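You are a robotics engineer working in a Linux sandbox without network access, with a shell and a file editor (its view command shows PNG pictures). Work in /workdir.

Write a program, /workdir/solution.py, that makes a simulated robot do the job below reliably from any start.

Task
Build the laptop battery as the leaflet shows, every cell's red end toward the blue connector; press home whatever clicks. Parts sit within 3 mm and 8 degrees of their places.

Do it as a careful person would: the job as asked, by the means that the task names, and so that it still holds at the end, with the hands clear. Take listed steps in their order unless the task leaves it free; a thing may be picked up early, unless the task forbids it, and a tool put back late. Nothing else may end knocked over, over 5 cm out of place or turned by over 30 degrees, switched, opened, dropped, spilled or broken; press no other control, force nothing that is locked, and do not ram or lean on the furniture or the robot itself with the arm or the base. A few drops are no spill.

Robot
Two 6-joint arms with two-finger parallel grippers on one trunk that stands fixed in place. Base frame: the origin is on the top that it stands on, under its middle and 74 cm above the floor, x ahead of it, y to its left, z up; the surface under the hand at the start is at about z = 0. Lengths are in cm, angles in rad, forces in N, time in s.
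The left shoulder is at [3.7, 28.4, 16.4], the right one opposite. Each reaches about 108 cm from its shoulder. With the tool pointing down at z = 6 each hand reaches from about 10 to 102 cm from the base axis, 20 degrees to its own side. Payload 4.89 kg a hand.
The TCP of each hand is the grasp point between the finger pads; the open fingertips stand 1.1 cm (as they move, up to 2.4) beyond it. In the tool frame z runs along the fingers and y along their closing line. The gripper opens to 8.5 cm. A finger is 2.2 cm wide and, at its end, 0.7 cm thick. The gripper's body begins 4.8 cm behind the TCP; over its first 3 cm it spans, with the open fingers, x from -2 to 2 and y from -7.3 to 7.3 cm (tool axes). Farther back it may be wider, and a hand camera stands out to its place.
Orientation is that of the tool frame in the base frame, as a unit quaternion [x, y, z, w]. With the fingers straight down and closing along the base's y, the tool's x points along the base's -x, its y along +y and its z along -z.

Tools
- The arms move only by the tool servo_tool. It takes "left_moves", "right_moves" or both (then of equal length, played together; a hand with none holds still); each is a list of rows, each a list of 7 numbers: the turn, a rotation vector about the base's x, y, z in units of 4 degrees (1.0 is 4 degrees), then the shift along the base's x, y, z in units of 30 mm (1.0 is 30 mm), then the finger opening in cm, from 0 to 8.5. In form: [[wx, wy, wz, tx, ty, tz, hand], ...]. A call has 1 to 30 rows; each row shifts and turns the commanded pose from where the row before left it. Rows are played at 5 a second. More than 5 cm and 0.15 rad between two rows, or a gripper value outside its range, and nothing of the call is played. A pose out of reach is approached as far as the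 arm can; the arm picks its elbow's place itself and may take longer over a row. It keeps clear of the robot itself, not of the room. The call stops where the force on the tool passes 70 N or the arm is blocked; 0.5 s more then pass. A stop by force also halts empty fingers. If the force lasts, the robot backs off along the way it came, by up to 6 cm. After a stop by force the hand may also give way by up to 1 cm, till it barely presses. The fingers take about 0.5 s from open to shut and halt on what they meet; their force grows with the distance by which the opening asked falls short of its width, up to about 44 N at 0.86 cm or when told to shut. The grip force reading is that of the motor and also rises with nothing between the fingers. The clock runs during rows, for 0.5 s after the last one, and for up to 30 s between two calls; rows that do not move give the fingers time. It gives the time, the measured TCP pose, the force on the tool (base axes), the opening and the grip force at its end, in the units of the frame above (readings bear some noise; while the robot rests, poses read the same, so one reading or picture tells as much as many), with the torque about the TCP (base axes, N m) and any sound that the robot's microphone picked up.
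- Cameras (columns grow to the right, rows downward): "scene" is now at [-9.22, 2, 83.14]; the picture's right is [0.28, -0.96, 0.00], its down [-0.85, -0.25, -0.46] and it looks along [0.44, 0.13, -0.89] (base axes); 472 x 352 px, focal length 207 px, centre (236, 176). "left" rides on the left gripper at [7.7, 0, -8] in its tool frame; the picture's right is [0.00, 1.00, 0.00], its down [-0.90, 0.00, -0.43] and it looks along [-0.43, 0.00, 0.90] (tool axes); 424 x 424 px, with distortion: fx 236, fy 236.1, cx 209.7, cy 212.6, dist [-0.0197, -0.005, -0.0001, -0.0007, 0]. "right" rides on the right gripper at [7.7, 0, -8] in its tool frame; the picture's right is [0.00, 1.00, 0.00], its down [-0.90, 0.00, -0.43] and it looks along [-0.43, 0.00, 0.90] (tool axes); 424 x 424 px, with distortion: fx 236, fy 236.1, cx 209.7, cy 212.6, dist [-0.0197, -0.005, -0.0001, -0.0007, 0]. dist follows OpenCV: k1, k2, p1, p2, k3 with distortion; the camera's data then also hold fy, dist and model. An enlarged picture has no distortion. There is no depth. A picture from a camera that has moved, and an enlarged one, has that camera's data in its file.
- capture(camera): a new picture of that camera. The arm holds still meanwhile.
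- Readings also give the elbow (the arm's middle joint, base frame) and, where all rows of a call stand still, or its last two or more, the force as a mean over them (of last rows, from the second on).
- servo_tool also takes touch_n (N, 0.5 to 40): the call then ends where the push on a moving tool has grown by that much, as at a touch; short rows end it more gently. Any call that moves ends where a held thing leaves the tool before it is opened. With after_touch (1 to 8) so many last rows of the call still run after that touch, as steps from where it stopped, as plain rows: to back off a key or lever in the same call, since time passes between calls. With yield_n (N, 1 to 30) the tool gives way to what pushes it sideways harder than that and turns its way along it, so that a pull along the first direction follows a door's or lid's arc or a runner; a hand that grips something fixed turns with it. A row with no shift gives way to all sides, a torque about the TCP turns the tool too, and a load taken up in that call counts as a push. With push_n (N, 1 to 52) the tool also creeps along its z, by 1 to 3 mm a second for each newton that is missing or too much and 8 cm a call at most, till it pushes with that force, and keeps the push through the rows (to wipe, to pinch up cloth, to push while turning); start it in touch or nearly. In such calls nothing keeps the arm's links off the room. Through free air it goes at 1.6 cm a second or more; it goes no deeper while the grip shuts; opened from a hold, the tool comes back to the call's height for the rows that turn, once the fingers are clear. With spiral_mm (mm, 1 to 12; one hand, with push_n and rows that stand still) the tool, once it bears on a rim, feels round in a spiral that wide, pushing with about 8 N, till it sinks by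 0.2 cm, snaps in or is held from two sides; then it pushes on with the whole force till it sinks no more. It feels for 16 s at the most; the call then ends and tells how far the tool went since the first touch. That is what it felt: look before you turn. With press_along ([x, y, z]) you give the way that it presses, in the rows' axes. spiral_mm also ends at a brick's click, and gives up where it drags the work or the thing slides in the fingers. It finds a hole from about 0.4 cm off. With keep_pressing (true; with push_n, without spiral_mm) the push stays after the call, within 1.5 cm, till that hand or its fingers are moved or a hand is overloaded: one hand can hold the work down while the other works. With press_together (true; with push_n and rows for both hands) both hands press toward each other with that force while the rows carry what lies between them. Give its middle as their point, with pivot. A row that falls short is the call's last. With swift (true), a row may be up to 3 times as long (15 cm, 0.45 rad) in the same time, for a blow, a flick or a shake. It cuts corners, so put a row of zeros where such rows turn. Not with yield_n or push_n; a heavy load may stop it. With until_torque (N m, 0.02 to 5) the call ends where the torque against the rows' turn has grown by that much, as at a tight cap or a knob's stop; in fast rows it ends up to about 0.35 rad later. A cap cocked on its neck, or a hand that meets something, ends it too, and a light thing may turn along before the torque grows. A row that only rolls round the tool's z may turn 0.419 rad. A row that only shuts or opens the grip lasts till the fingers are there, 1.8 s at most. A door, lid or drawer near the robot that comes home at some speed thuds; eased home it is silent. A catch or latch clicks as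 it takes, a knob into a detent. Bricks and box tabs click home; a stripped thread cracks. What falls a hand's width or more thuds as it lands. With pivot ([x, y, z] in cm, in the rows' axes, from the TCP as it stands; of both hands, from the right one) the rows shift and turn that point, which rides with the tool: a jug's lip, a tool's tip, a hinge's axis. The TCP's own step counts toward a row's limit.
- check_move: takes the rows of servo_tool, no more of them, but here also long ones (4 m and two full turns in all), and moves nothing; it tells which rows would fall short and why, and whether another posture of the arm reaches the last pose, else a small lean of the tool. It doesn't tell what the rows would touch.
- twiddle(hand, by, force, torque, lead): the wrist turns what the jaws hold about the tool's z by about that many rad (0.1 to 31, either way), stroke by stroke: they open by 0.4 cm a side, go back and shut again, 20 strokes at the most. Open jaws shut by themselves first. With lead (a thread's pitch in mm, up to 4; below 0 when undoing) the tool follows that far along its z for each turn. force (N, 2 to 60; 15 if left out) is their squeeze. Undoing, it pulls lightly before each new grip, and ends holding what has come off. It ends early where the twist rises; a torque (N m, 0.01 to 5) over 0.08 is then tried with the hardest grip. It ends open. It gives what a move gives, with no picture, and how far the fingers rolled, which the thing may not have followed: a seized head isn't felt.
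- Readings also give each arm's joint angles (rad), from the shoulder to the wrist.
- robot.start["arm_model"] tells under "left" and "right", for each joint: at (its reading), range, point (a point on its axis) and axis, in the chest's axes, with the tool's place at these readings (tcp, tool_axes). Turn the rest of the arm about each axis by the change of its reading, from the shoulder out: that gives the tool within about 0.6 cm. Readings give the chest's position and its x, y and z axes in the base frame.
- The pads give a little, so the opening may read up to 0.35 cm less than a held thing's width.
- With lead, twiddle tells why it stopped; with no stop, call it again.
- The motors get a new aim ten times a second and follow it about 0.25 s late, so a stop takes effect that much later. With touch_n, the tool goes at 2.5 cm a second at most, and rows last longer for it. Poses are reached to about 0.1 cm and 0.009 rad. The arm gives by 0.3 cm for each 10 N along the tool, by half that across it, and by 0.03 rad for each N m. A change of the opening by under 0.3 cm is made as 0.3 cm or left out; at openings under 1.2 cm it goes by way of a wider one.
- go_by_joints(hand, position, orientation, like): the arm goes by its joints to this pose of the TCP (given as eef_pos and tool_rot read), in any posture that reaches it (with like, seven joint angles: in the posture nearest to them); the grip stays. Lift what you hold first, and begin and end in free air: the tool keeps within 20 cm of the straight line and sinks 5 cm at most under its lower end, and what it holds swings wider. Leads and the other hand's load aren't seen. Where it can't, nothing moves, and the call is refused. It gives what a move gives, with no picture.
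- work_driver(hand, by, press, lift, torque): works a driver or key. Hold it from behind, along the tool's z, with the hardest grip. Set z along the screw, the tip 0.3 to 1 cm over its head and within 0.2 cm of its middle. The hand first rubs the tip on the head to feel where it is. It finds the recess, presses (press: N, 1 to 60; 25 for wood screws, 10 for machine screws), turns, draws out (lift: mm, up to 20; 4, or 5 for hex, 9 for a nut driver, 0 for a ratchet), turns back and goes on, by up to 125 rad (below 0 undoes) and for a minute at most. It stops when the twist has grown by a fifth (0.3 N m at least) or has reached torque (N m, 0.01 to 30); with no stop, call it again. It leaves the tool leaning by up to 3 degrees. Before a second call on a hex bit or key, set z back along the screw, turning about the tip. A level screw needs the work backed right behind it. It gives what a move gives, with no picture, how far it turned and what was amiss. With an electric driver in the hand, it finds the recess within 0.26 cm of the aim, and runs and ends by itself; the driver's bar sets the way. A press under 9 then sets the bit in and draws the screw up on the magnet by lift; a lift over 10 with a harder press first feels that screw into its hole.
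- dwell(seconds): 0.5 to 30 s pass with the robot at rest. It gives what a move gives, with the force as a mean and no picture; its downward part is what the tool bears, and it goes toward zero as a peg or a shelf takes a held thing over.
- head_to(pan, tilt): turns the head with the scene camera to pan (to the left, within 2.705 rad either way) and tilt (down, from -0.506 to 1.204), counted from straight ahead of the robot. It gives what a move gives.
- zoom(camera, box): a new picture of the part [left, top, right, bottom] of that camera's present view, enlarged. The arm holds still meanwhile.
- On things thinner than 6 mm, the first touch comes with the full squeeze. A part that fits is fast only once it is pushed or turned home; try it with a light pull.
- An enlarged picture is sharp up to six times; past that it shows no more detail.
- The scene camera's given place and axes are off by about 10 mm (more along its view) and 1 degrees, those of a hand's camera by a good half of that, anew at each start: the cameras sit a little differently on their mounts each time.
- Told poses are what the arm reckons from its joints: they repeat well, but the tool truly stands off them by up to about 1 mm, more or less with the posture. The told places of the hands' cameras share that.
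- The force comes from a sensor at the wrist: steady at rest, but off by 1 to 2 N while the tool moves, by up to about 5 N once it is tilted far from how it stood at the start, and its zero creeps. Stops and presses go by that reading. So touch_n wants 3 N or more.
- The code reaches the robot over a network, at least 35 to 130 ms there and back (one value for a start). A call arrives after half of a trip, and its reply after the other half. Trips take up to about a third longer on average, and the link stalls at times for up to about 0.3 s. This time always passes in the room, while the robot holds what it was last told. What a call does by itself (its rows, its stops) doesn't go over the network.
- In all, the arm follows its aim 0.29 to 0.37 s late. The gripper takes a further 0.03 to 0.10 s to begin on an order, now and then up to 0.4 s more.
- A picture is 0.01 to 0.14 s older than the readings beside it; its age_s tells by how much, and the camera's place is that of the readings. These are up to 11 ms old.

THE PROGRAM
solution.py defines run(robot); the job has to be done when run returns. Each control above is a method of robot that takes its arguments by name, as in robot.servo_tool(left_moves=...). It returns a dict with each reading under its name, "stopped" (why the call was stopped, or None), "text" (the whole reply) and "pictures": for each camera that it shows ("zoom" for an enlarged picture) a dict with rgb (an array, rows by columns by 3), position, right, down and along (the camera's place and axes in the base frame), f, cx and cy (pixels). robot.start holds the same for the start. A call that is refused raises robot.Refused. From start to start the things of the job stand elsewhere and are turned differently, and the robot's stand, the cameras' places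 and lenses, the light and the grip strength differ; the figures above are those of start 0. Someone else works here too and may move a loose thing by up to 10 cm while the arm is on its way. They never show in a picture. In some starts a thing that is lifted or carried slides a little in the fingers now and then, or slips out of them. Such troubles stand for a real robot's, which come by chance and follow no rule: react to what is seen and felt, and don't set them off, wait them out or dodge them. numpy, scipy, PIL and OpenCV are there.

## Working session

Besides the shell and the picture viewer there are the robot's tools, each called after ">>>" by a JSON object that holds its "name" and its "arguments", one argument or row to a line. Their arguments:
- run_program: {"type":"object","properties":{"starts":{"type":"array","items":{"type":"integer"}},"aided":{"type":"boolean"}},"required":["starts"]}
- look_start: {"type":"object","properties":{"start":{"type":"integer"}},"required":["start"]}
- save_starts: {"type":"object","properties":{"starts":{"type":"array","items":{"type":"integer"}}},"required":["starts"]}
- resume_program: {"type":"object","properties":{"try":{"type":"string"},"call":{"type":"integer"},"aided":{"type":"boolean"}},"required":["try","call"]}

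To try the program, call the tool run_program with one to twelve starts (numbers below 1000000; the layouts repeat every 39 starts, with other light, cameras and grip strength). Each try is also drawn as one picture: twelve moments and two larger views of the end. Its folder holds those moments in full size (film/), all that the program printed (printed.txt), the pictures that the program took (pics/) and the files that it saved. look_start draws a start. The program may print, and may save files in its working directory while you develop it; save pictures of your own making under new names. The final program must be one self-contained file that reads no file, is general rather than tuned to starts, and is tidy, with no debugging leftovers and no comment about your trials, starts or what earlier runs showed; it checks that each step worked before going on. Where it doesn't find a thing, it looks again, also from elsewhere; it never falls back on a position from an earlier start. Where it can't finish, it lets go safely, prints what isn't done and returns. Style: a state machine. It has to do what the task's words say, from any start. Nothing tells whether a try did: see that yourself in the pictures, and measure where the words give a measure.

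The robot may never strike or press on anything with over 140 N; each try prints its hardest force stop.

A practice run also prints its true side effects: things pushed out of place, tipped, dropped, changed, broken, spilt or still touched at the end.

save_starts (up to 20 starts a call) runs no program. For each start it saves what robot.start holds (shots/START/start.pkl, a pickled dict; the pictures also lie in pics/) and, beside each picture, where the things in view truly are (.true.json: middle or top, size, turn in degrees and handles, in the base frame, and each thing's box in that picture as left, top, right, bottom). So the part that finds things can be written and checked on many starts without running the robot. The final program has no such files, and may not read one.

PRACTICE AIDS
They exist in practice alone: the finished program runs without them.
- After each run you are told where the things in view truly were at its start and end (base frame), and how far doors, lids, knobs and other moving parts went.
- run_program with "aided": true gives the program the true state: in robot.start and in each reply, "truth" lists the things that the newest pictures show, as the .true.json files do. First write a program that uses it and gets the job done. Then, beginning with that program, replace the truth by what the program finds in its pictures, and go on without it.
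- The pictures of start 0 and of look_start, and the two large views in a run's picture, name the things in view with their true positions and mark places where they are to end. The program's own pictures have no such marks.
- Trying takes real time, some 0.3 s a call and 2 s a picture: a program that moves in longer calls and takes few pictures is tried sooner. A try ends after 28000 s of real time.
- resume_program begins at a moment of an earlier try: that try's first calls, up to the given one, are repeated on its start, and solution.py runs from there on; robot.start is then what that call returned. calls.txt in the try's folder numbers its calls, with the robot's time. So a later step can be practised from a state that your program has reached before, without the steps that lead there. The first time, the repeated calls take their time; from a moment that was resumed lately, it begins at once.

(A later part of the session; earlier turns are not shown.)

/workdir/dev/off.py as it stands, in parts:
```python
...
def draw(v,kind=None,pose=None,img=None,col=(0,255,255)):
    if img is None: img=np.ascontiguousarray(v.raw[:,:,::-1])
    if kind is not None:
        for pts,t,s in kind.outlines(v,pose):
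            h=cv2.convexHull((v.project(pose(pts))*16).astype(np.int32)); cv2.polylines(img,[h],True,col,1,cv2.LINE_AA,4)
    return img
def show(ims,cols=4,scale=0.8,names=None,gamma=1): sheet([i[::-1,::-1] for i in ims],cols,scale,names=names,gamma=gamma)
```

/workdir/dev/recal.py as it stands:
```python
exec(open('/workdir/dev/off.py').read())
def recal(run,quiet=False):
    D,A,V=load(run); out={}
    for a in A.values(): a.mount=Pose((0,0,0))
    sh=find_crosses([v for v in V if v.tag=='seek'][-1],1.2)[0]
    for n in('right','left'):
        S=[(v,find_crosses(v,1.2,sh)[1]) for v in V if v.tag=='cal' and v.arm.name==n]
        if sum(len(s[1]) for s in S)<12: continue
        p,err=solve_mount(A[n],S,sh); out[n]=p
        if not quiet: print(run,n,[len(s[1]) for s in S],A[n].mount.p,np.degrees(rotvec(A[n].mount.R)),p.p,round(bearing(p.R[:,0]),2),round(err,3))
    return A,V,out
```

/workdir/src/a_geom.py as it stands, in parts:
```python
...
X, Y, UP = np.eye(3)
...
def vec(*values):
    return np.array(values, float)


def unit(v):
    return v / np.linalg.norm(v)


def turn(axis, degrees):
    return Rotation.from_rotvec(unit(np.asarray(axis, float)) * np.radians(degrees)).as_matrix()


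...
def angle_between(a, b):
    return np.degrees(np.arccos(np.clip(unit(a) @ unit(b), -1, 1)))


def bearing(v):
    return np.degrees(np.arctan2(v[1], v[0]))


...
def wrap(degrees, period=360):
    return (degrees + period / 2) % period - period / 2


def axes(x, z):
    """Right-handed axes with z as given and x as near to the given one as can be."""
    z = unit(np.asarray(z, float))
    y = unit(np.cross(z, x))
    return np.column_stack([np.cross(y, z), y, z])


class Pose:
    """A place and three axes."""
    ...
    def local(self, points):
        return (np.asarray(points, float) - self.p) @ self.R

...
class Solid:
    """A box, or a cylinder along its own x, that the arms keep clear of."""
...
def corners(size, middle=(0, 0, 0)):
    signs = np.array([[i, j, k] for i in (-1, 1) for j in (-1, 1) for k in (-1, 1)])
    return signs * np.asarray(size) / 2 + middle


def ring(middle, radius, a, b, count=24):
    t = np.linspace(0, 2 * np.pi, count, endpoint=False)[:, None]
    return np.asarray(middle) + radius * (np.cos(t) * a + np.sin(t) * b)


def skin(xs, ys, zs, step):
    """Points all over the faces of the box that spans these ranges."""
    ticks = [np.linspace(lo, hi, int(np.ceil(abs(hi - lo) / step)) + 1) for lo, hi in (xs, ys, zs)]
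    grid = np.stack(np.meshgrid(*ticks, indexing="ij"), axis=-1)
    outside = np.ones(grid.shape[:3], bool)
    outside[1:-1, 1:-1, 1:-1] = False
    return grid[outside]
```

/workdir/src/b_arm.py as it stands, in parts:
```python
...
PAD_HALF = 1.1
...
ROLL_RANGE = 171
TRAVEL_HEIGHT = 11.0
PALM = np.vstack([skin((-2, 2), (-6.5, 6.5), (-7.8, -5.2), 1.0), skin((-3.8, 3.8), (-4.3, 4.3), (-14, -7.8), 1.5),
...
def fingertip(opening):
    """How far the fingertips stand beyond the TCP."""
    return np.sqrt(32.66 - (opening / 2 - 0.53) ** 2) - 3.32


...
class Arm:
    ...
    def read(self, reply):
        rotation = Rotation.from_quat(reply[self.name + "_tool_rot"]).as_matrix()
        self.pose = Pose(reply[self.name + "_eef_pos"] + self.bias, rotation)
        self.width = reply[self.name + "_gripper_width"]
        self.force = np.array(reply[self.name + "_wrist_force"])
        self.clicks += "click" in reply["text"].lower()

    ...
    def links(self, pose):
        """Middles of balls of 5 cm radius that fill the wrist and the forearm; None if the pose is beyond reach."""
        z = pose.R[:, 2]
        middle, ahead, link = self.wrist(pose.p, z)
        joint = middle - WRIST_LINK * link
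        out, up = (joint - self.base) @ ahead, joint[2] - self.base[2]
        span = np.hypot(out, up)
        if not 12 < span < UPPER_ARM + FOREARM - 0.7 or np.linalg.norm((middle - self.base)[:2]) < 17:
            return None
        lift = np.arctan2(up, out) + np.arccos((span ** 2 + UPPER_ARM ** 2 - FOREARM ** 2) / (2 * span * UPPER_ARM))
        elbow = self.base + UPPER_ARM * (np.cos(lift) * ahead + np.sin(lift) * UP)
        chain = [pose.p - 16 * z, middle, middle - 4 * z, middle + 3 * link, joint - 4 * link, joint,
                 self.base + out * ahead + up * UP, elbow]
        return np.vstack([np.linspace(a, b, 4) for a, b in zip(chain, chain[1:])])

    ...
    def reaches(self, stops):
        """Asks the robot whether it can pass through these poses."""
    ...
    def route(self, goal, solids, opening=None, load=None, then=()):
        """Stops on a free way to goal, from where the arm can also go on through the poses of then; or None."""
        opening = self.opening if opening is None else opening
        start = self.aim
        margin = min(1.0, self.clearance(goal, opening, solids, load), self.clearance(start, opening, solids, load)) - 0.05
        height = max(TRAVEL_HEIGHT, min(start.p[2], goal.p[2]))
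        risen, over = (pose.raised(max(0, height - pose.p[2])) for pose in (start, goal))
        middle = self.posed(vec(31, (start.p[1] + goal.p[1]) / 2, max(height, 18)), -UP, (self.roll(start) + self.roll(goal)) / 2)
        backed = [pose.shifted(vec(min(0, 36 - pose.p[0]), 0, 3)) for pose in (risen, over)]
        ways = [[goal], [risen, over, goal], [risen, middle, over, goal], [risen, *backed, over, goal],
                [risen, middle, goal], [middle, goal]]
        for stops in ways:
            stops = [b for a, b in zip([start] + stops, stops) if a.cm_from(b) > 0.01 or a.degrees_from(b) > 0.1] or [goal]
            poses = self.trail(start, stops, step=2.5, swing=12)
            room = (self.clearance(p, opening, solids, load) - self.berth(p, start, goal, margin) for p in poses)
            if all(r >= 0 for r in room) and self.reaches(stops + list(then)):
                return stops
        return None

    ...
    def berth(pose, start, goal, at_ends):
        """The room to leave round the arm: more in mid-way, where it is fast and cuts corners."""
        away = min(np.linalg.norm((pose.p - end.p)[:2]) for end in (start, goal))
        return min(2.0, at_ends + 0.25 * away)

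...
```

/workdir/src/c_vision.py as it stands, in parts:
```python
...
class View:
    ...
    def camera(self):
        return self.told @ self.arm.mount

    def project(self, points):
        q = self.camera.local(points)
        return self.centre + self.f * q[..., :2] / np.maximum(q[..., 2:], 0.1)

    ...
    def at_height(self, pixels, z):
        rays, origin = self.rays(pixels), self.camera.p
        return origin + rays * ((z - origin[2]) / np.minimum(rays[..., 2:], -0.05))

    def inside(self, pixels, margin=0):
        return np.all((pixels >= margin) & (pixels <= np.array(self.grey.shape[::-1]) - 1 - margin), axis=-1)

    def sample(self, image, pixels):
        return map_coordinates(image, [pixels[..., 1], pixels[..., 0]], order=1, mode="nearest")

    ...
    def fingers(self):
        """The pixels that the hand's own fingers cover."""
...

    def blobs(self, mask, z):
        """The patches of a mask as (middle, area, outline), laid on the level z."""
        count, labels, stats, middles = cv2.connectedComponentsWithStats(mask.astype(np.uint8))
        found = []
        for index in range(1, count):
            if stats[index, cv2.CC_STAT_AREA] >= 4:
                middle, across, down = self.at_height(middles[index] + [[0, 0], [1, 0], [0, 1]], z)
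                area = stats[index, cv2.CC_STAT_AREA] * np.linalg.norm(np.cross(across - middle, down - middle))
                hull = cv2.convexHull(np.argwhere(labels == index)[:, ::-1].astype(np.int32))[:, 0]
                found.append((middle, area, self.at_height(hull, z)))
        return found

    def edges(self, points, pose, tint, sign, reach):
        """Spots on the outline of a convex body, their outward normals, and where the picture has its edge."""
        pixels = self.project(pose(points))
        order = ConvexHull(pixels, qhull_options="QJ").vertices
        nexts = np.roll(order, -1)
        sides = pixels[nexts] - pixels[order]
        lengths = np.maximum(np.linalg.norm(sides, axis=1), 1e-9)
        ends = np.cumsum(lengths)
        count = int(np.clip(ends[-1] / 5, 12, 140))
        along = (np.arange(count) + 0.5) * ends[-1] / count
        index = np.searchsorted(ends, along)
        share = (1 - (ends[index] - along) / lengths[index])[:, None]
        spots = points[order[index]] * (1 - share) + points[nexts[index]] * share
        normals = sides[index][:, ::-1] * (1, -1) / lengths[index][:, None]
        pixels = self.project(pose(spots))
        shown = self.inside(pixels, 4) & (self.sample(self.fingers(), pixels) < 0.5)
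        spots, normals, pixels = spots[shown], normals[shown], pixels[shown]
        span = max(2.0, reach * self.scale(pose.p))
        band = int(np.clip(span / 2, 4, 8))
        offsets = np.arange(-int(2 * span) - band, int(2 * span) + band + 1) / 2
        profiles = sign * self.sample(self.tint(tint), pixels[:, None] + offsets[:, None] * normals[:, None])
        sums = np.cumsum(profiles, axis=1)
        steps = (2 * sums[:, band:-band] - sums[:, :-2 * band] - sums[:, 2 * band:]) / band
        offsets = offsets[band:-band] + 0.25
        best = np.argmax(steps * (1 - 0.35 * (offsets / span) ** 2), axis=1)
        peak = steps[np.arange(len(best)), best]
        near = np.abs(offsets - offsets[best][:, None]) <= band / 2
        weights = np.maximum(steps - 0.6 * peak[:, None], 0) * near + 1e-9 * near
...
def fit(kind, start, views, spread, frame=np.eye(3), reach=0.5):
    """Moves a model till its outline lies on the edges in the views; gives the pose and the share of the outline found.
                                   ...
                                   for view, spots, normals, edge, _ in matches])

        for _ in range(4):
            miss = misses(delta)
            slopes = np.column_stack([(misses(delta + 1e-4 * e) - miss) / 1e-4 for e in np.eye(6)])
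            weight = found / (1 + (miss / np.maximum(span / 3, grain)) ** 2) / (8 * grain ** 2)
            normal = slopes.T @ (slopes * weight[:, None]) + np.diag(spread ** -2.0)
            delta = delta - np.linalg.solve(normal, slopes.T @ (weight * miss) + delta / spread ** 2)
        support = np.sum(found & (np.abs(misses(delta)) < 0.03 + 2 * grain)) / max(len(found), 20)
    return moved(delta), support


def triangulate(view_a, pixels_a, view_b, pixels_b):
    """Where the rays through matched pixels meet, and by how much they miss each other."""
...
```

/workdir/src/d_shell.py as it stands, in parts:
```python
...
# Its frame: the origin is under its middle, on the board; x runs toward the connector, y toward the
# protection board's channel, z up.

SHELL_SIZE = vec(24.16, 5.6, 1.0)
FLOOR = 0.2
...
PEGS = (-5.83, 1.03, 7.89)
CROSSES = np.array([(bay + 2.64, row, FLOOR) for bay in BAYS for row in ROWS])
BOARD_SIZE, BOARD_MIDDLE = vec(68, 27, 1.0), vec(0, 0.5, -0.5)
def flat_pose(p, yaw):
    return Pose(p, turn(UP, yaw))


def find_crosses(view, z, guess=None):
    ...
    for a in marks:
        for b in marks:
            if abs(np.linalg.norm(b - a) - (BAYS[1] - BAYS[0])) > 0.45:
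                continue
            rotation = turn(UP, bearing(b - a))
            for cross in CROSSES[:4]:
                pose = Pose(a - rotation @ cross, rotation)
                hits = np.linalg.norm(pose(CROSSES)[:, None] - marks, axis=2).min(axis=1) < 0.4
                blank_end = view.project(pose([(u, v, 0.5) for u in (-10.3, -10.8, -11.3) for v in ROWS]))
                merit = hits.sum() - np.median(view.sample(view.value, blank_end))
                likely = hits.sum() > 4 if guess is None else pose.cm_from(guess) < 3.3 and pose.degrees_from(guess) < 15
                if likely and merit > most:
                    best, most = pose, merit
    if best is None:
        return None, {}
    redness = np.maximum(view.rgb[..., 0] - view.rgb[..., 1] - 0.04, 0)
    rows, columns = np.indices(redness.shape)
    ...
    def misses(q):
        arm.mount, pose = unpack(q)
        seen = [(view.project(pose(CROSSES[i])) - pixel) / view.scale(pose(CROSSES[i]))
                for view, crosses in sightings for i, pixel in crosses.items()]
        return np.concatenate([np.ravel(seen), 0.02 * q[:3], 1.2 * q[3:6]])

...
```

View /tmp/m.png

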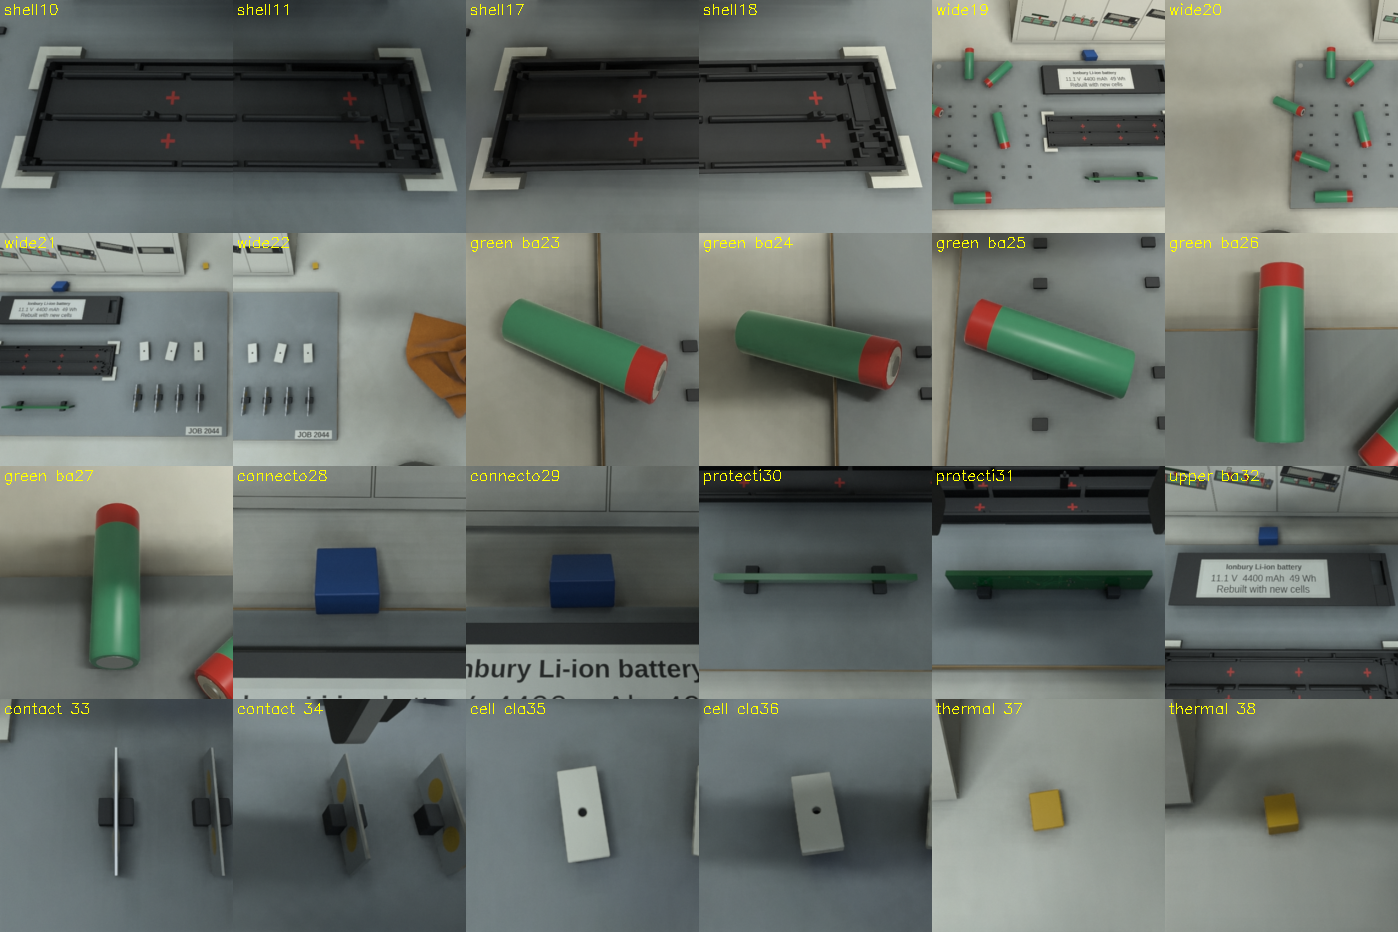

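```bash
cd /workdir; cat > dev/dims.py <<'E'
exec(open('/workdir/dev/recal.py').read())
class K:
    def __init__(s,f,q): s.f=f; s.q=np.array(q,float)
    def outlines(s,v,pose): return s.f(s.q,v,pose)
def cyl(x0,x1,r): return np.vstack([ring((x,0,0),r,Y,UP) for x in (x0,x1)])
def miss_of(k,pose,views,span=0.1):
    out=[]
    for v in views:
        for pts,t,sg in k.outlines(v,pose):
            sp,n,e,ok=v.edges(pts,pose,t,sg,span)
            if len(sp): out.append(np.where(ok,((v.project(pose(sp))-e)*n).sum(1)/v.scale(pose.p),0.1))
    m=np.concatenate(out); return np.mean(np.minimum(np.abs(m),0.06))
def tune(k,pose,views,spread,steps):
    pose,s=fit(k,pose,views,np.array(spread,float)); best=miss_of(k,pose,views)
    for scale in (2,1,0.5):
        for i,st in enumerate(steps):
            for d in (st*scale,-st*scale):
                for _ in range(6):
                    if st==0: break
                    k.q[i]+=d; p2,s2=fit(k,pose,views,np.array(spread,float),reach=0.15); m=miss_of(k,p2,views)
                    if m<best: best,pose,s=m,p2,s2
                    else: k.q[i]-=d; break
    return pose,s,best
def near(v,name):
    T=[t for t in v.truth if name in t['name']]
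    return min(T,key=lambda t:np.linalg.norm(np.array(t['centre'])-v.target)) if T else None
E
cat > /tmp/t.py <<'E'
exec(open('/workdir/dev/dims.py').read())
ims=[]
def rep(s,name,k,pose,sup,m,views,t=None):
    print(s,name,k.q,'p',pose.p,'yaw %.1f tilt %.1f sup %.2f m %.3f'%(bearing(pose.R[:,0]),angle_between(pose.R[:,2],UP),sup,m),t and (t['centre'],t['yaw']))
    if s in(0,): ims.extend(draw(v,k,pose) for v in views)
for s in (0,12,17):
    A,V,sh=recal(f'016_start{s}',1)
    def vs(tag): return [v for v in V if tag in v.tag]
    for arm in ('right','left'):
        W=[v for v in vs('shell') if v.arm.name==arm and v.tag=='shell']
        if s==12 and arm=='left': continue
        k=K(lambda q,v,p:[(corners((q[0],q[1],1.0),(0,0,.5)),'dark',1)],(24.16,5.6))
        p,sup,m=tune(k,sh[arm],W,(.3,.3,.001,.001,.001,1),(.03,.02)); print('   rel',sh[arm].local(p.p),round(bearing(p.R[:,0])-bearing(sh[arm].R[:,0]),2),end=' '); rep(s,'shell',k,p,sup,m,W if arm=='right' else [])
    W=vs('green')[-2:]; t=near(W[0],'green')
    if np.allclose(W[0].target,W[1].target) and s!=12:
        k=K(lambda q,v,p:[(cyl(-q[0],q[1],q[2]),'cell',1),(cyl(q[3],q[1],q[2]),'red',1)],(3.25,3.25,.9,2.2))
        rep(s,'cell',k,*tune(k,flat_pose(t['centre'],t['yaw']),W,(.5,.5,.5,5,5,5),(0,.02,.01,.03)),W,t)
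    W=vs('clamp'); t=near(W[0],'clamp')
    k=K(lambda q,v,p:[(corners((q[0],q[1],0),(0,0,.2)),'bright',1),(ring((0,0,.2),q[2],X,Y),'bright',-1)],(1.6,3.4,.16))
    rep(s,'clamp',k,*tune(k,flat_pose(t['centre'],t['yaw']),W,(.5,.5,.5,.1,.1,5),(.02,.02,.01)),W,t)
    W=vs('protection'); t=near(W[0],'protection')
    k=K(lambda q,v,p:[(corners(q),'green',1)],(12,.3,1.9))
    rep(s,'pcb',k,*tune(k,flat_pose(t['centre'],t['yaw']),W,(.5,.5,.5,5,.1,5),(.03,.02,.03)),W,t)
    W=vs('plate'); t=near(W[0],'plate')
    k=K(lambda q,v,p:[(corners((q[0],q[1],0),(0,0,q[2])),'bright',1)]+[(ring((0.06*np.sign(p.local(v.camera.p)[0]),y*q[3],0),q[4],Y,UP),'gold',1) for y in(-1,1) if abs(p.local(v.camera.p)[0])>3],(.12,4.6,.9,1.08,.5))
    rep(s,'plate',k,*tune(k,flat_pose(t['centre'],t['yaw']),W,(.5,.5,.5,.1,3,5),(.01,.03,.03,.02,.02)),W,t)
    W=vs('upper'); t=near(W[0],'upper')
    k=K(lambda q,v,p:[(corners((q[0],q[1],1.7)),'dark',1),(corners((q[2],q[3],0),(q[4],0,.85)),'dark',-1)],(24.2,5.6,14,4,-1))
    rep(s,'upper',k,*tune(k,flat_pose(np.array(t['centre'])+UP*.05,t['yaw']),W,(.5,.5,.01,.1,.1,5),(.05,.03,.1,.05,.1)),W,t)
show(ims,4,0.8)
E
time python3 /tmp/t.py
```

```text
   rel [-0.11  0.04  0.  ] 0.04 0 shell [24.18  5.6 ] p [29.83  5.61  0.98] yaw -89.5 tilt 0.0 sup 0.73 m 0.022 None
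   rel [-0.1   0.02  0.  ] 0.05 0 shell [24.22  5.6 ] p [29.73  5.5   1.07] yaw -89.5 tilt 0.0 sup 0.70 m 0.023 None
0 cell [3.25 3.13 0.88 2.2 ] p [42.81 32.92  1.95] yaw 114.0 tilt 5.7 sup 1.00 m 0.013 ([42.9, 32.9, 1.9], 113.0)
0 clamp [1.62 3.44 0.15] p [ 31.53 -12.44   1.61] yaw -81.5 tilt 0.0 sup 0.90 m 0.017 ([31.5, -12.5, 2.0], -82.0)
0 pcb [12.15  0.26  1.95] p [21.87  5.61  1.83] yaw -89.2 tilt 0.9 sup 0.93 m 0.020 ([21.8, 5.5, 2.0], -90.0)
0 plate [0.1  4.61 0.9  1.1  0.44] p [ 23.44 -11.92   1.76] yaw -89.5 tilt 0.4 sup 0.82 m 0.018 ([23.3, -12.0, 1.9], -90.0)
0 upper [24.1   5.6  14.    4.05 -1.55] p [39.5   5.58  1.86] yaw -89.5 tilt 0.1 sup 0.65 m 0.023 ([39.5, 5.5, 1.8], -90.0)
   rel [-0.15  0.01 -0.  ] 0.06 12 shell [24.14  5.6 ] p [34.81 10.47  0.88] yaw -90.2 tilt 0.0 sup 0.78 m 0.020 None
12 clamp [1.59 3.41 0.16] p [36.54 -7.57  1.8 ] yaw -82.2 tilt 0.0 sup 1.00 m 0.008 ([36.5, -7.5, 2.0], -82.0)
12 pcb [12.09  0.27  1.9 ] p [26.86 10.41  1.77] yaw -90.0 tilt 0.6 sup 0.80 m 0.020 ([26.8, 10.5, 2.0], -90.0)
12 plate [0.09 4.53 0.91 1.1  0.43] p [28.33 -7.1   1.75] yaw -90.2 tilt 0.4 sup 0.89 m 0.013 ([28.3, -7.0, 1.9], -90.0)
12 upper [24.5   5.57 13.6   4.   -1.  ] p [46.01 10.43  1.84] yaw 92.8 tilt 0.1 sup 0.83 m 0.014 ([46.0, 10.7, 1.8], 93.0)
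   rel [-0.14  0.02  0.  ] 0.01 17 shell [24.18  5.6 ] p [29.9   5.45  0.94] yaw -90.5 tilt 0.0 sup 0.76 m 0.020 None
   rel [-0.14  0.04  0.  ] -0.01 17 shell [24.19  5.6 ] p [29.81  5.52  1.05] yaw -90.4 tilt 0.0 sup 0.78 m 0.020 None
17 cell [3.25 3.41 0.9  2.28] p [42.92 32.1   1.81] yaw -1.4 tilt 6.0 sup 0.77 m 0.023 ([42.9, 32.1, 1.9], -1.0)
17 clamp [1.61 3.4  0.15] p [ 31.64 -12.55   1.86] yaw -82.5 tilt 0.0 sup 1.00 m 0.016 ([31.5, -12.5, 2.0], -82.0)
17 pcb [12.03  0.26  1.9 ] p [21.98  5.37  1.88] yaw -90.3 tilt 0.4 sup 0.76 m 0.024 ([21.8, 5.5, 2.0], -90.0)
17 plate [0.11 4.64 0.91 1.1  0.42] p [ 23.31 -12.04   1.97] yaw -90.5 tilt 0.4 sup 0.83 m 0.019 ([23.3, -12.0, 1.9], -90.0)
17 upper [24.93  5.61 14.2   4.07 -1.2 ] p [39.6   5.86  1.83] yaw -90.4 tilt 0.4 sup 0.67 m 0.023 ([39.5, 5.5, 1.8], -90.0)
real	0m15.656s
user	0m15.409s
sys	0m0.455s
```

View /tmp/m.png

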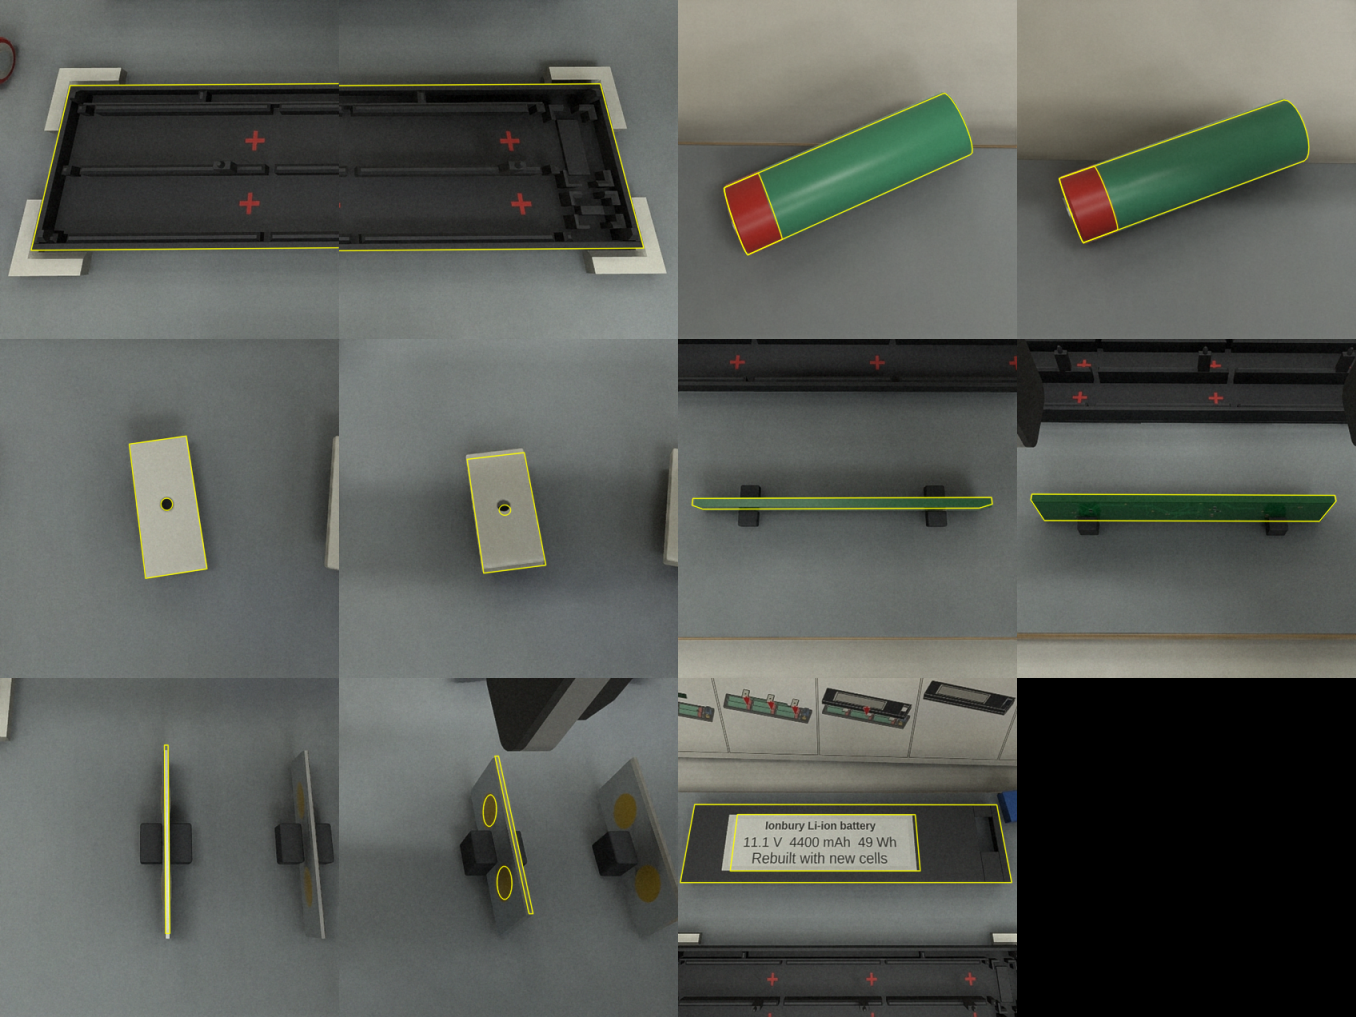

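```bash
cd /workdir; python3 - <<'E'
s=open('src/c_vision.py').read()
a=s.index('        ends = np.cumsum(lengths)\n'); b=s.index('        spots = points[order[index]]')
s=s[:a]+'''        counts = np.round(lengths / max(5, lengths.sum() / 110)).astype(int)
        counts = np.maximum(counts, (5 if len(order) <= 6 else 1) * (lengths > 2))
        index = np.repeat(np.arange(len(order)), counts)
        share = np.concatenate([np.linspace(0, 1, n + 2)[1:-1] for n in counts])[:, None]
'''+s[b:]
s=s.replace('''        support = np.sum(found & (np.abs(misses(delta)) < 0.03 + 2 * grain)) / max(len(found), 20)''',
'''        support = np.sum(found * np.exp(-(misses(delta) / (0.03 + 2 * grain)) ** 2)) / max(len(found), 12)''')
s=s.replace('''        spots, normals, pixels = spots[shown], normals[shown], pixels[shown]
''','''        spots, normals, pixels = spots[shown], normals[shown], pixels[shown]
        if not len(spots):
            return spots, normals, pixels, np.zeros(0, bool)
''')
s=s.replace('''    def blobs(self, mask, z):''','''    def against_ground(self, z):
        """Each pixel's brightness over that of its surroundings on the level z."""
        cm = self.scale(self.at_height(vec(212, 212), z))
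        small = cv2.resize(np.clip(self.grey * 200, 1, 255).astype(np.uint8), None, fx=2 / cm, fy=2 / cm, interpolation=cv2.INTER_AREA)
        return self.grey * 200 / cv2.resize(cv2.medianBlur(small, 15), self.grey.shape[::-1])

    def blobs(self, mask, z):''')
s=s.replace('''        count, labels, stats, middles = cv2.connectedComponentsWithStats(mask.astype(np.uint8))''',
'''        count, labels, stats, middles = cv2.connectedComponentsWithStats((mask & (self.fingers() < 0.5)).astype(np.uint8))''')
s+='''

def rectangle(outline):
    """Middle, length, width and heading of the smallest rectangle round a level outline."""
    (x, y), (a, b), heading = cv2.minAreaRect(outline[:, :2].astype(np.float32))
    return vec(x, y, outline[0, 2]), max(a, b), min(a, b), heading if a >= b else heading + 90
'''
open('src/c_vision.py','w').write(s)
s=open('src/d_shell.py').read()
a=s.index('SHELL_SIZE ='); b=s.index('CROSSES =')
s=s[:a]+'''SHELL_SIZE = vec(24.18, 5.6, 1.0)
FLOOR = 0.2
MIDDLE_RIB = -0.25
ROWS = (0.85, -1.35)
SLOTS = (-11.175, -4.315, 2.545, 9.405)
BAYS = (-7.745, -0.885, 5.975)
PEGS = (-5.705, 1.155, 8.015)
'''+s[b:]
s=s.replace('for u in (-10.3, -10.8, -11.3)','for u in (-10.2, -10.7, -11.2)')
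open('src/d_shell.py','w').write(s)
s=open('src/b_arm.py').read()
s=s.replace('TRAVEL_HEIGHT = 11.0','TRAVEL_HEIGHT = 9.5').replace('return min(2.0, at_ends + 0.25 * away)','return min(1.4, at_ends + 0.2 * away)')
s=s.replace('''np.linalg.norm((middle - self.base)[:2]) < 17:''','''np.linalg.norm((middle - self.base)[:2]) < 22:''')
s=s.replace('''        for stops in ways:
            stops =''','''        refusals = 0
        for stops in ways:
            stops =''')
s=s.replace('''            if all(r >= 0 for r in room) and self.reaches(stops + list(then)):
                return stops
''','''            if refusals < 2 and all(r >= 0 for r in room):
                if self.reaches(stops + list(then)):
                    return stops
                refusals += 1
''')
open('src/b_arm.py','w').write(s)
E
cat > src/e_parts.py <<'E'


# ---------------------------------------------------------------- the parts
# A part's own axes are the shell's axes once it is in its place.

class Grip:
    """A way to hold a part: the hand's pose in the part's frame, and what the hold is good for."""

    def __init__(self, part_pose, hand, width, purpose, cost, landing=None):
        self.part_pose, self.hand, self.width, self.purpose, self.cost = part_pose, hand, width, purpose, cost
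        self.landing = landing
        self.opening = None

    @property
    def tool(self):
        return self.part_pose @ self.hand


def hand_at(pad_end, approach, closing, width):
    """The hand whose fingertips have their middle at pad_end."""
    return Pose(pad_end - fingertip(width) * approach, np.column_stack([np.cross(closing, approach), closing, approach]))


def lowest_axis(pose):
    """The own axis of a pose, with its sign, that points most nearly down."""
    index = np.argmax(np.abs(pose.R[2]))
    return -np.sign(pose.R[2, index]) * np.eye(3)[index]


class Kind:
    """What all parts of one kind have in common."""

    name, size, tint = "", None, ""
    closing = (Y,)          # own axes along which the fingers may close to put it in
    depth = 0.6             # how far the fingertips reach below its top
    leans = (0, 12, -12)    # how the hand may lean about the closing line for that
    slacks = (1.1, 0.6)     # how much wider than the part the fingers open to reach for it
    release = 0.4           # and to let go of it in the shell
    twins = (0, 180)        # turns about its z after which it looks the same
    entry = 1.3             # height over its seat at which it can first meet something
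    press = 0               # force that it may take to click home
    field = 8.0             # span of a close picture
    free = vec(0.6, 0.6, 0.3, 4, 4, 10)

    def outlines(self, view, pose):
        """Convex pieces of the model: own points, the tint that sets it off, and whether it has more or less of it."""
        return [(corners(self.size), self.tint, 1)]

    def solid(self, pose):
        return Solid(pose, self.size)

    def points(self):
        return skin(*[(-s / 2, s / 2) for s in self.size], 0.8)

    def extent(self, direction):
        """How far the part reaches from its middle in one of its own directions."""
        return np.abs(direction) @ self.size / 2

    def measure(self, pose, views, reach=0.6):
        return fit(self, pose, views, self.free, reach=reach)

    def upright(self, pose):
        return pose.R[2, 2] > 0.9

    def holds(self, pose, closing, depth, leans, shifts, purpose, cost):
        """Grips from above, closing along an own axis."""
        down = lowest_axis(pose)
        width = 2 * self.extent(closing)
        for sign in (1, -1):
            for lean in leans:
                approach = turn(closing, lean) @ down
                for shift in shifts:
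                    rise = PAD_HALF * abs(np.sin(np.radians(lean)))
                    pad_end = down * (depth - rise - self.extent(down)) + shift * np.cross(closing, down)
                    yield Grip(pose, hand_at(pad_end, approach, sign * closing, width), width, purpose,
                               cost + abs(lean) / 12 + abs(shift))

    def grips(self, pose, place):
        if self.upright(pose):
            for rank, closing in enumerate(self.closing):
                yield from self.holds(pose, closing, place.depth or self.depth, self.leans, (0,), "fit", 2 * rank)
        yield from self.moving_grips(pose)

    def moving_grips(self, pose):
        down = lowest_axis(pose)
        height = 2 * self.extent(down)
        for closing in np.eye(3):
            if abs(closing @ down) < 0.5 and 2 * self.extent(closing) < 7.5:
                yield from self.holds(pose, closing, min(1.1, height - 0.12), (0, 15, -15, 30, -30), (0, 0.6, -0.6), "move", 10)


class Plate(Kind):
    name, size, tint = "contact plate", vec(0.12, 4.6, 1.8), "bright"
    closing, depth, slacks, release, entry = (X,), 0.72, (1.2,), 1.1, 1.2
    free = vec(0.6, 0.6, 0.12, 4, 1, 6)
    DOMES = 1.1

    def outlines(self, view, pose):
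        pieces = [(corners(self.size * (1, 1, 0), (0, 0, 0.9)), "bright", 1)] if self.upright(pose) else []
        facing = unit(pose.local(view.camera.p))[0]
        if abs(facing) > 0.22:
            for y in (-self.DOMES, self.DOMES):
                dome = [ring((np.sign(facing) * x, y, 0), r, Y, UP, 16) for x, r in ((0.06, 0.44), (0.125, 0.22))]
                pieces.append((np.vstack(dome), "gold", 1))
        return pieces

    def solid(self, pose):
        return Solid(pose, (0.3, 4.6, 1.8))

    def spot(self, view, bench):
        domes = [middle for middle, area, _ in view.blobs(view.tint("gold") > 0.3, bench.top + 0.9) if 0.08 < area < 1.0]
        for i, a in enumerate(domes):
            for b in domes[:i]:
                if abs(np.linalg.norm(a - b) - 2 * self.DOMES) < 0.3:
                    yield flat_pose((a + b) / 2, wrap(bearing(a - b), 180) - 90)

    def moving_grips(self, pose):
        return []


class Cell(Kind):
    name, size, tint = "cell", vec(6.5, 1.8, 1.8), "cell"
    depth, leans, twins, entry, field = 1.2, (0, 10, -10), (0,), 2.1, 10.0
    free = vec(0.8, 0.8, 0.6, 8, 8, 12)

    def outlines(self, view, pose):
        def tube(*xs):
            return np.vstack([ring((x, 0, 0), 0.89, Y, UP) for x in xs])
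        return [(tube(-3.25, 3.16), "cell", 1), (tube(2.2, 3.16), "red", 1)]

    def solid(self, pose):
        return Solid(pose, self.size, cylinder=True)

    def extent(self, direction):
        return 3.25 * abs(direction[0]) + 0.9 * np.hypot(*direction[1:])

    def measure(self, pose, views, reach=0.6):
        pose, support = fit(self, pose, views, self.free, reach=reach)
        x = pose.R[:, 0]
        return Pose(pose.p, axes(x, UP - x[2] * x)), support

    def spot(self, view, bench):
        for band, area, _ in view.blobs(view.tint("red") > 0.5, bench.top + 0.9):
            if 0.7 < area < 7:
                band = bench.settle(view, band, 0.9)
                body = np.array([(-x, y, 0) for x in np.linspace(1, 5.6, 10) for y in (-0.6, 0, 0.6)])
                green = [view.sample(view.tint("green"), view.project(flat_pose(band, yaw)(body))).mean() for yaw in range(0, 360, 4)]
                if max(green) > 0.6:
                    yield flat_pose(band, 4 * np.argmax(green)) @ Pose((-2.7, 0, 0))

    def grips(self, pose, place):
        for roll in (0, 15, -15, 28, -28):
            rolled = pose @ Pose((0, 0, 0), turn(X, roll))
            cost = abs(roll) / 12
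            yield from self.holds(rolled, Y, place.depth or self.depth, self.leans, (0, 0.4, -0.4), "fit", cost)
            yield from self.holds(rolled, Y, 1.35, (0, 20, -20, 32, -32, 42, -42), (0, 1.4, -1.4), "move", 10 + cost)
        yield from self.holds(pose, X, 1.3, (0, 20, -20), (0,), "move", 16)


class Block(Kind):
    """A small box that goes in with its marked face up, and may have to be rolled over for that."""

    mark = ""
    field, slacks = 6.0, (0.9, 0.5)
    free = vec(0.5, 0.5, 0.6, 15, 15, 15)
    FACES = (np.eye(3), turn(X, 90), turn(Y, 90))
    ROLL = 78

    def spot(self, view, bench):
        mask = cv2.morphologyEx((view.tint(self.tint) > 0.4).astype(np.uint8), cv2.MORPH_OPEN, np.ones((3, 3))) > 0
        for middle, area, outline in view.blobs(mask, bench.top + min(self.size) / 2):
            _, length, width, heading = rectangle(outline)
            if 0.2 < area / np.prod(np.sort(self.size)[1:]) < 2.6 and width > 0.75 * min(self.size) and length < 1.7 * np.linalg.norm(self.size):
                yield flat_pose(bench.settle(view, middle, min(self.size) / 2), heading)

    def solid(self, pose):
        return Solid(pose, self.size)

    def recognise(self, place, views):
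        """The pose of the box near place, whichever way up it lies."""
        masks, middles = [], []
        for view in views:
            mask = cv2.morphologyEx((view.tint(self.tint) > 0.5).astype(np.uint8), cv2.MORPH_CLOSE, np.ones((9, 9))) > 0
            blobs = [b for b in view.blobs(mask, place[2]) if b[1] > 0.4 * np.prod(np.sort(self.size)[:2])]
            if not blobs:
                return flat_pose(place, 0), 0.0
            outline = view.project(min(blobs, key=lambda b: np.linalg.norm(b[0] - place))[2]).astype(np.float32)
            moments = cv2.moments(outline)
            masks.append(outline)
            middles.append(vec(moments["m10"], moments["m01"])[None] / max(moments["m00"], 1e-6))
        middle = triangulate(views[0], middles[0], views[-1], middles[-1])[0][0]
        if not np.linalg.norm(middle - place) < 3:
            return flat_pose(place, 0), 0.0

        def overlap(pose):
            total = 0
            for view, mask in zip(views, masks):
                hull = cv2.convexHull(view.project(pose(corners(self.size))).astype(np.float32))
                both = cv2.intersectConvexConvex(hull, mask)[0]
                total += both / (cv2.contourArea(hull) + cv2.contourArea(mask) - both)
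            return total

        tips = [(np.eye(3), 0)] + [(turn(axis, sign * 25), 0.02) for axis in (X, Y) for sign in (1, -1)]
        results = []
        for face in self.FACES:
            for tip, doubt in tips:
                poses = [Pose(middle, turn(UP, yaw) @ tip @ face) for yaw in range(0, 360 if doubt else 180, 10)]
                scores = [overlap(pose) - doubt for pose in poses]
                results.append((max(scores), doubt, poses[np.argmax(scores)]))
        results.sort(key=lambda r: -r[0])
        tried = [r[2] for rank, r in enumerate(results) if rank < 3 or not r[1]]
        return max((self.measure(pose, views, 0.3) for pose in tried), key=lambda r: r[1] + 0.3 * np.abs(r[0].R[2]).max())

    def marking(self, view, pose):
        """The share of its top face that shows the mark; None if that face is not in plain view."""
        face = pose([(x, y, self.size[2] / 2) for x in np.linspace(-0.42, 0.42, 15) * self.size[0]
                     for y in np.linspace(-0.42, 0.42, 25) * self.size[1]])
        pixels = view.project(face)
        if unit(view.camera.p - pose.p) @ pose.R[:, 2] < 0.25 or not view.inside(pixels).all():
            return None
        own = view.sample(view.tint(self.tint), pixels) > 0.5
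        marked = self.marked(view, pixels) & ~own
        return marked.mean() if own.mean() > 0.3 and (own | marked).mean() > 0.7 else None

    def orient(self, pose, views):
        """The pose with its z out of the marked face; None if neither end face shows."""
        sides = (pose, pose @ Pose((0, 0, 0), turn(X, 180)))
        shares = [max((s for s in (self.marking(view, side) for view in views) if s is not None), default=None) for side in sides]
        if shares[0] is None and shares[1] is None:
            return None
        return sides[int(np.argmax([0.04 if share is None else share for share in shares]))]

    def grips(self, pose, place):
        yield from super().grips(pose, place)
        down = lowest_axis(pose)
        if down[2] > 0.5:
            side = np.eye(3)[np.argmin(self.size[:2])]
            aims = (side, -side)
        else:
            aims = () if self.upright(pose) else (-UP,)
        for aim in aims:
            closing = np.cross(down, aim)
            width = 2 * self.extent(closing)
            landing = turn(closing, self.ROLL) @ down
            for rank, lean in enumerate((35, 43, 28)):
                approach = turn(closing, lean) @ down
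                pad = np.cross(approach, closing) * PAD_HALF
                lowest = (self.extent(down) - 0.12 - abs(pad @ down), self.extent(landing) - abs(pad @ landing), 0)
                pad_end = np.linalg.solve(np.array([down, landing, closing]), lowest)
                for sign in (1, -1):
                    yield Grip(pose, hand_at(pad_end, approach, sign * closing, width), width, "roll", 3 + rank, landing)


class Fuse(Block):
    name, size, tint = "thermal fuse", vec(1.2, 0.7, 1.4), "gold"
    depth, leans, entry = 0.5, (0,), 1.2

    def marked(self, view, pixels):
        return view.sample(view.saturation, pixels) < 0.4


class Connector(Block):
    name, size, tint = "connector", vec(1.2, 2.4, 2.2), "blue"
    depth, leans, entry = 0.5, (0,), 1.4

    def marked(self, view, pixels):
        return view.sample(view.rgb[..., 0] - 0.9 * view.rgb[..., 2], pixels) > 0


class Circuit(Kind):
    name, size, tint = "protection board", vec(12.0, 0.3, 1.9), "green"
    depth, leans, slacks, release, twins, field = 0.55, (0,), (1.0,), 0.9, (0,), 15.0
    free = vec(0.8, 0.8, 0.15, 5, 5, 6)

    def spot(self, view, bench):
        for _, _, outline in view.blobs(view.tint("green") > 0.4, bench.top + 0.95):
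            middle, length, width, heading = rectangle(outline)
            if 11 < length < 14 and width < 2.6:
                ahead = bearing(bench.board.R[:, 0])
                yield flat_pose(middle, ahead + wrap(heading - ahead, 180))


class Clamp(Kind):
    name, size, tint = "cell clamp", vec(1.6, 3.4, 0.4), "bright"
    closing, depth, leans, release, entry, press, field = (X,), 0.32, (0,), 0.6, 0.7, 48, 6.0
    free = vec(0.6, 0.6, 0.5, 2, 2, 10)

    def outlines(self, view, pose):
        return [(corners(self.size), "bright", 1), (ring((0, 0, 0.2), 0.16, X, Y, 12), "bright", -1)]

    def spot(self, view, bench):
        pale = (view.against_ground(bench.top) > 1.22) & (view.saturation < 0.25)
        for _, area, outline in view.blobs(pale, bench.top + 1.1):
            middle, length, width, heading = rectangle(outline)
            if 2.9 < length < 4.2 and 1.2 < width < 2.2 and area > 0.75 * length * width:
                yield flat_pose(middle - 0.1 * UP, wrap(heading, 180) - 90)


class Cover(Kind):
    name, size, tint = "upper shell", vec(24.18, 5.6, 1.7), "dark"
    depth, leans, slacks, release, twins, entry, press, field = 1.1, (0,), (1.4, 0.8), 1.0, (0,), 1.9, 48, 29.0
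    free = vec(0.8, 0.8, 0.2, 1, 1, 4)
    LABEL_SIZE, LABEL_MIDDLE = vec(14.5, 4.03, 0), vec(-1.8, 0, 0.85)

    def outlines(self, view, pose):
        return [(corners(self.size), "dark", 1), (corners(self.LABEL_SIZE, self.LABEL_MIDDLE), "dark", -1)]

    def spot(self, view, bench):
        dark = view.value < 0.38 * np.percentile(view.value, 85)
        light = cv2.morphologyEx((~dark).astype(np.uint8), cv2.MORPH_OPEN, np.ones((2, 2))) > 0
        for _, _, outline in view.blobs(light, bench.top + 1.7):
            middle, length, width, heading = rectangle(outline)
            if abs(length - self.LABEL_SIZE[0]) < 1.5 and abs(width - self.LABEL_SIZE[1]) < 0.8:
                poses = [flat_pose(middle, heading + flip) @ Pose(-self.LABEL_MIDDLE) for flip in (0, 180)]
                long_end = [(x, y, 0.85) for x in (9.2, 9.8) for y in (-2, -1, 0, 1, 2)]
                yield min(poses, key=lambda pose: view.sample(view.value, view.project(pose(long_end))).mean())

    def moving_grips(self, pose):
        return self.holds(pose, Y, self.depth, (0, 15, -15), (0, 3, -3), "move", 10)


class Base(Kind):
    name, size = "lower shell", SHELL_SIZE

    def outlines(self, view, pose):
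        return [(corners(self.size, (0, 0, 0.5)), "dark", 1)]


PLATE, CELL, FUSE, CONNECTOR, CIRCUIT, CLAMP, COVER, BASE = (
    Plate(), Cell(), Fuse(), Connector(), Circuit(), Clamp(), Cover(), Base())
LOOSE_KINDS = (PLATE, CELL, FUSE, CONNECTOR, CIRCUIT, CLAMP, COVER)


class Place:
    """One place in the shell that a part is to take."""

    def __init__(self, kind, middle, drop=0.0, depth=None):
        self.kind, self.seat = kind, Pose(middle)
        self.drop = drop        # how far over its seat the fingers have to let go, for want of room
        self.depth = depth
        self.filled, self.tries = False, 0

    def __str__(self):
        return "%s at (%.1f, %.1f) cm from the shell's middle" % (self.kind.name, *self.seat.p[:2])


def leaflet_steps():
    return ([Place(PLATE, (slot, MIDDLE_RIB, 1.1)) for slot in SLOTS]
            + [Place(CELL, (bay, ROWS[0], 1.1), drop=0.42) for bay in BAYS]
            + [Place(CELL, (bay, ROWS[1], 1.1), drop=1.0) for bay in BAYS]
            + [Place(FUSE, (10.855, -1.595, 1.2), drop=0.2), Place(CONNECTOR, (10.845, 0.605, 1.4))]
            + [Place(CIRCUIT, (BAYS[1], 2.305, 1.15), drop=0.25)]
            + [Place(CLAMP, (peg, MIDDLE_RIB, 2.23)) for peg in PEGS]
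            + [Place(COVER, (0, 0, 1.85))])


class Part:
    """A loose part that has been seen."""

    def __init__(self, kind, pose):
        self.kind, self.pose, self.failures = kind, pose, 0
E
```

```text
(no output)
```

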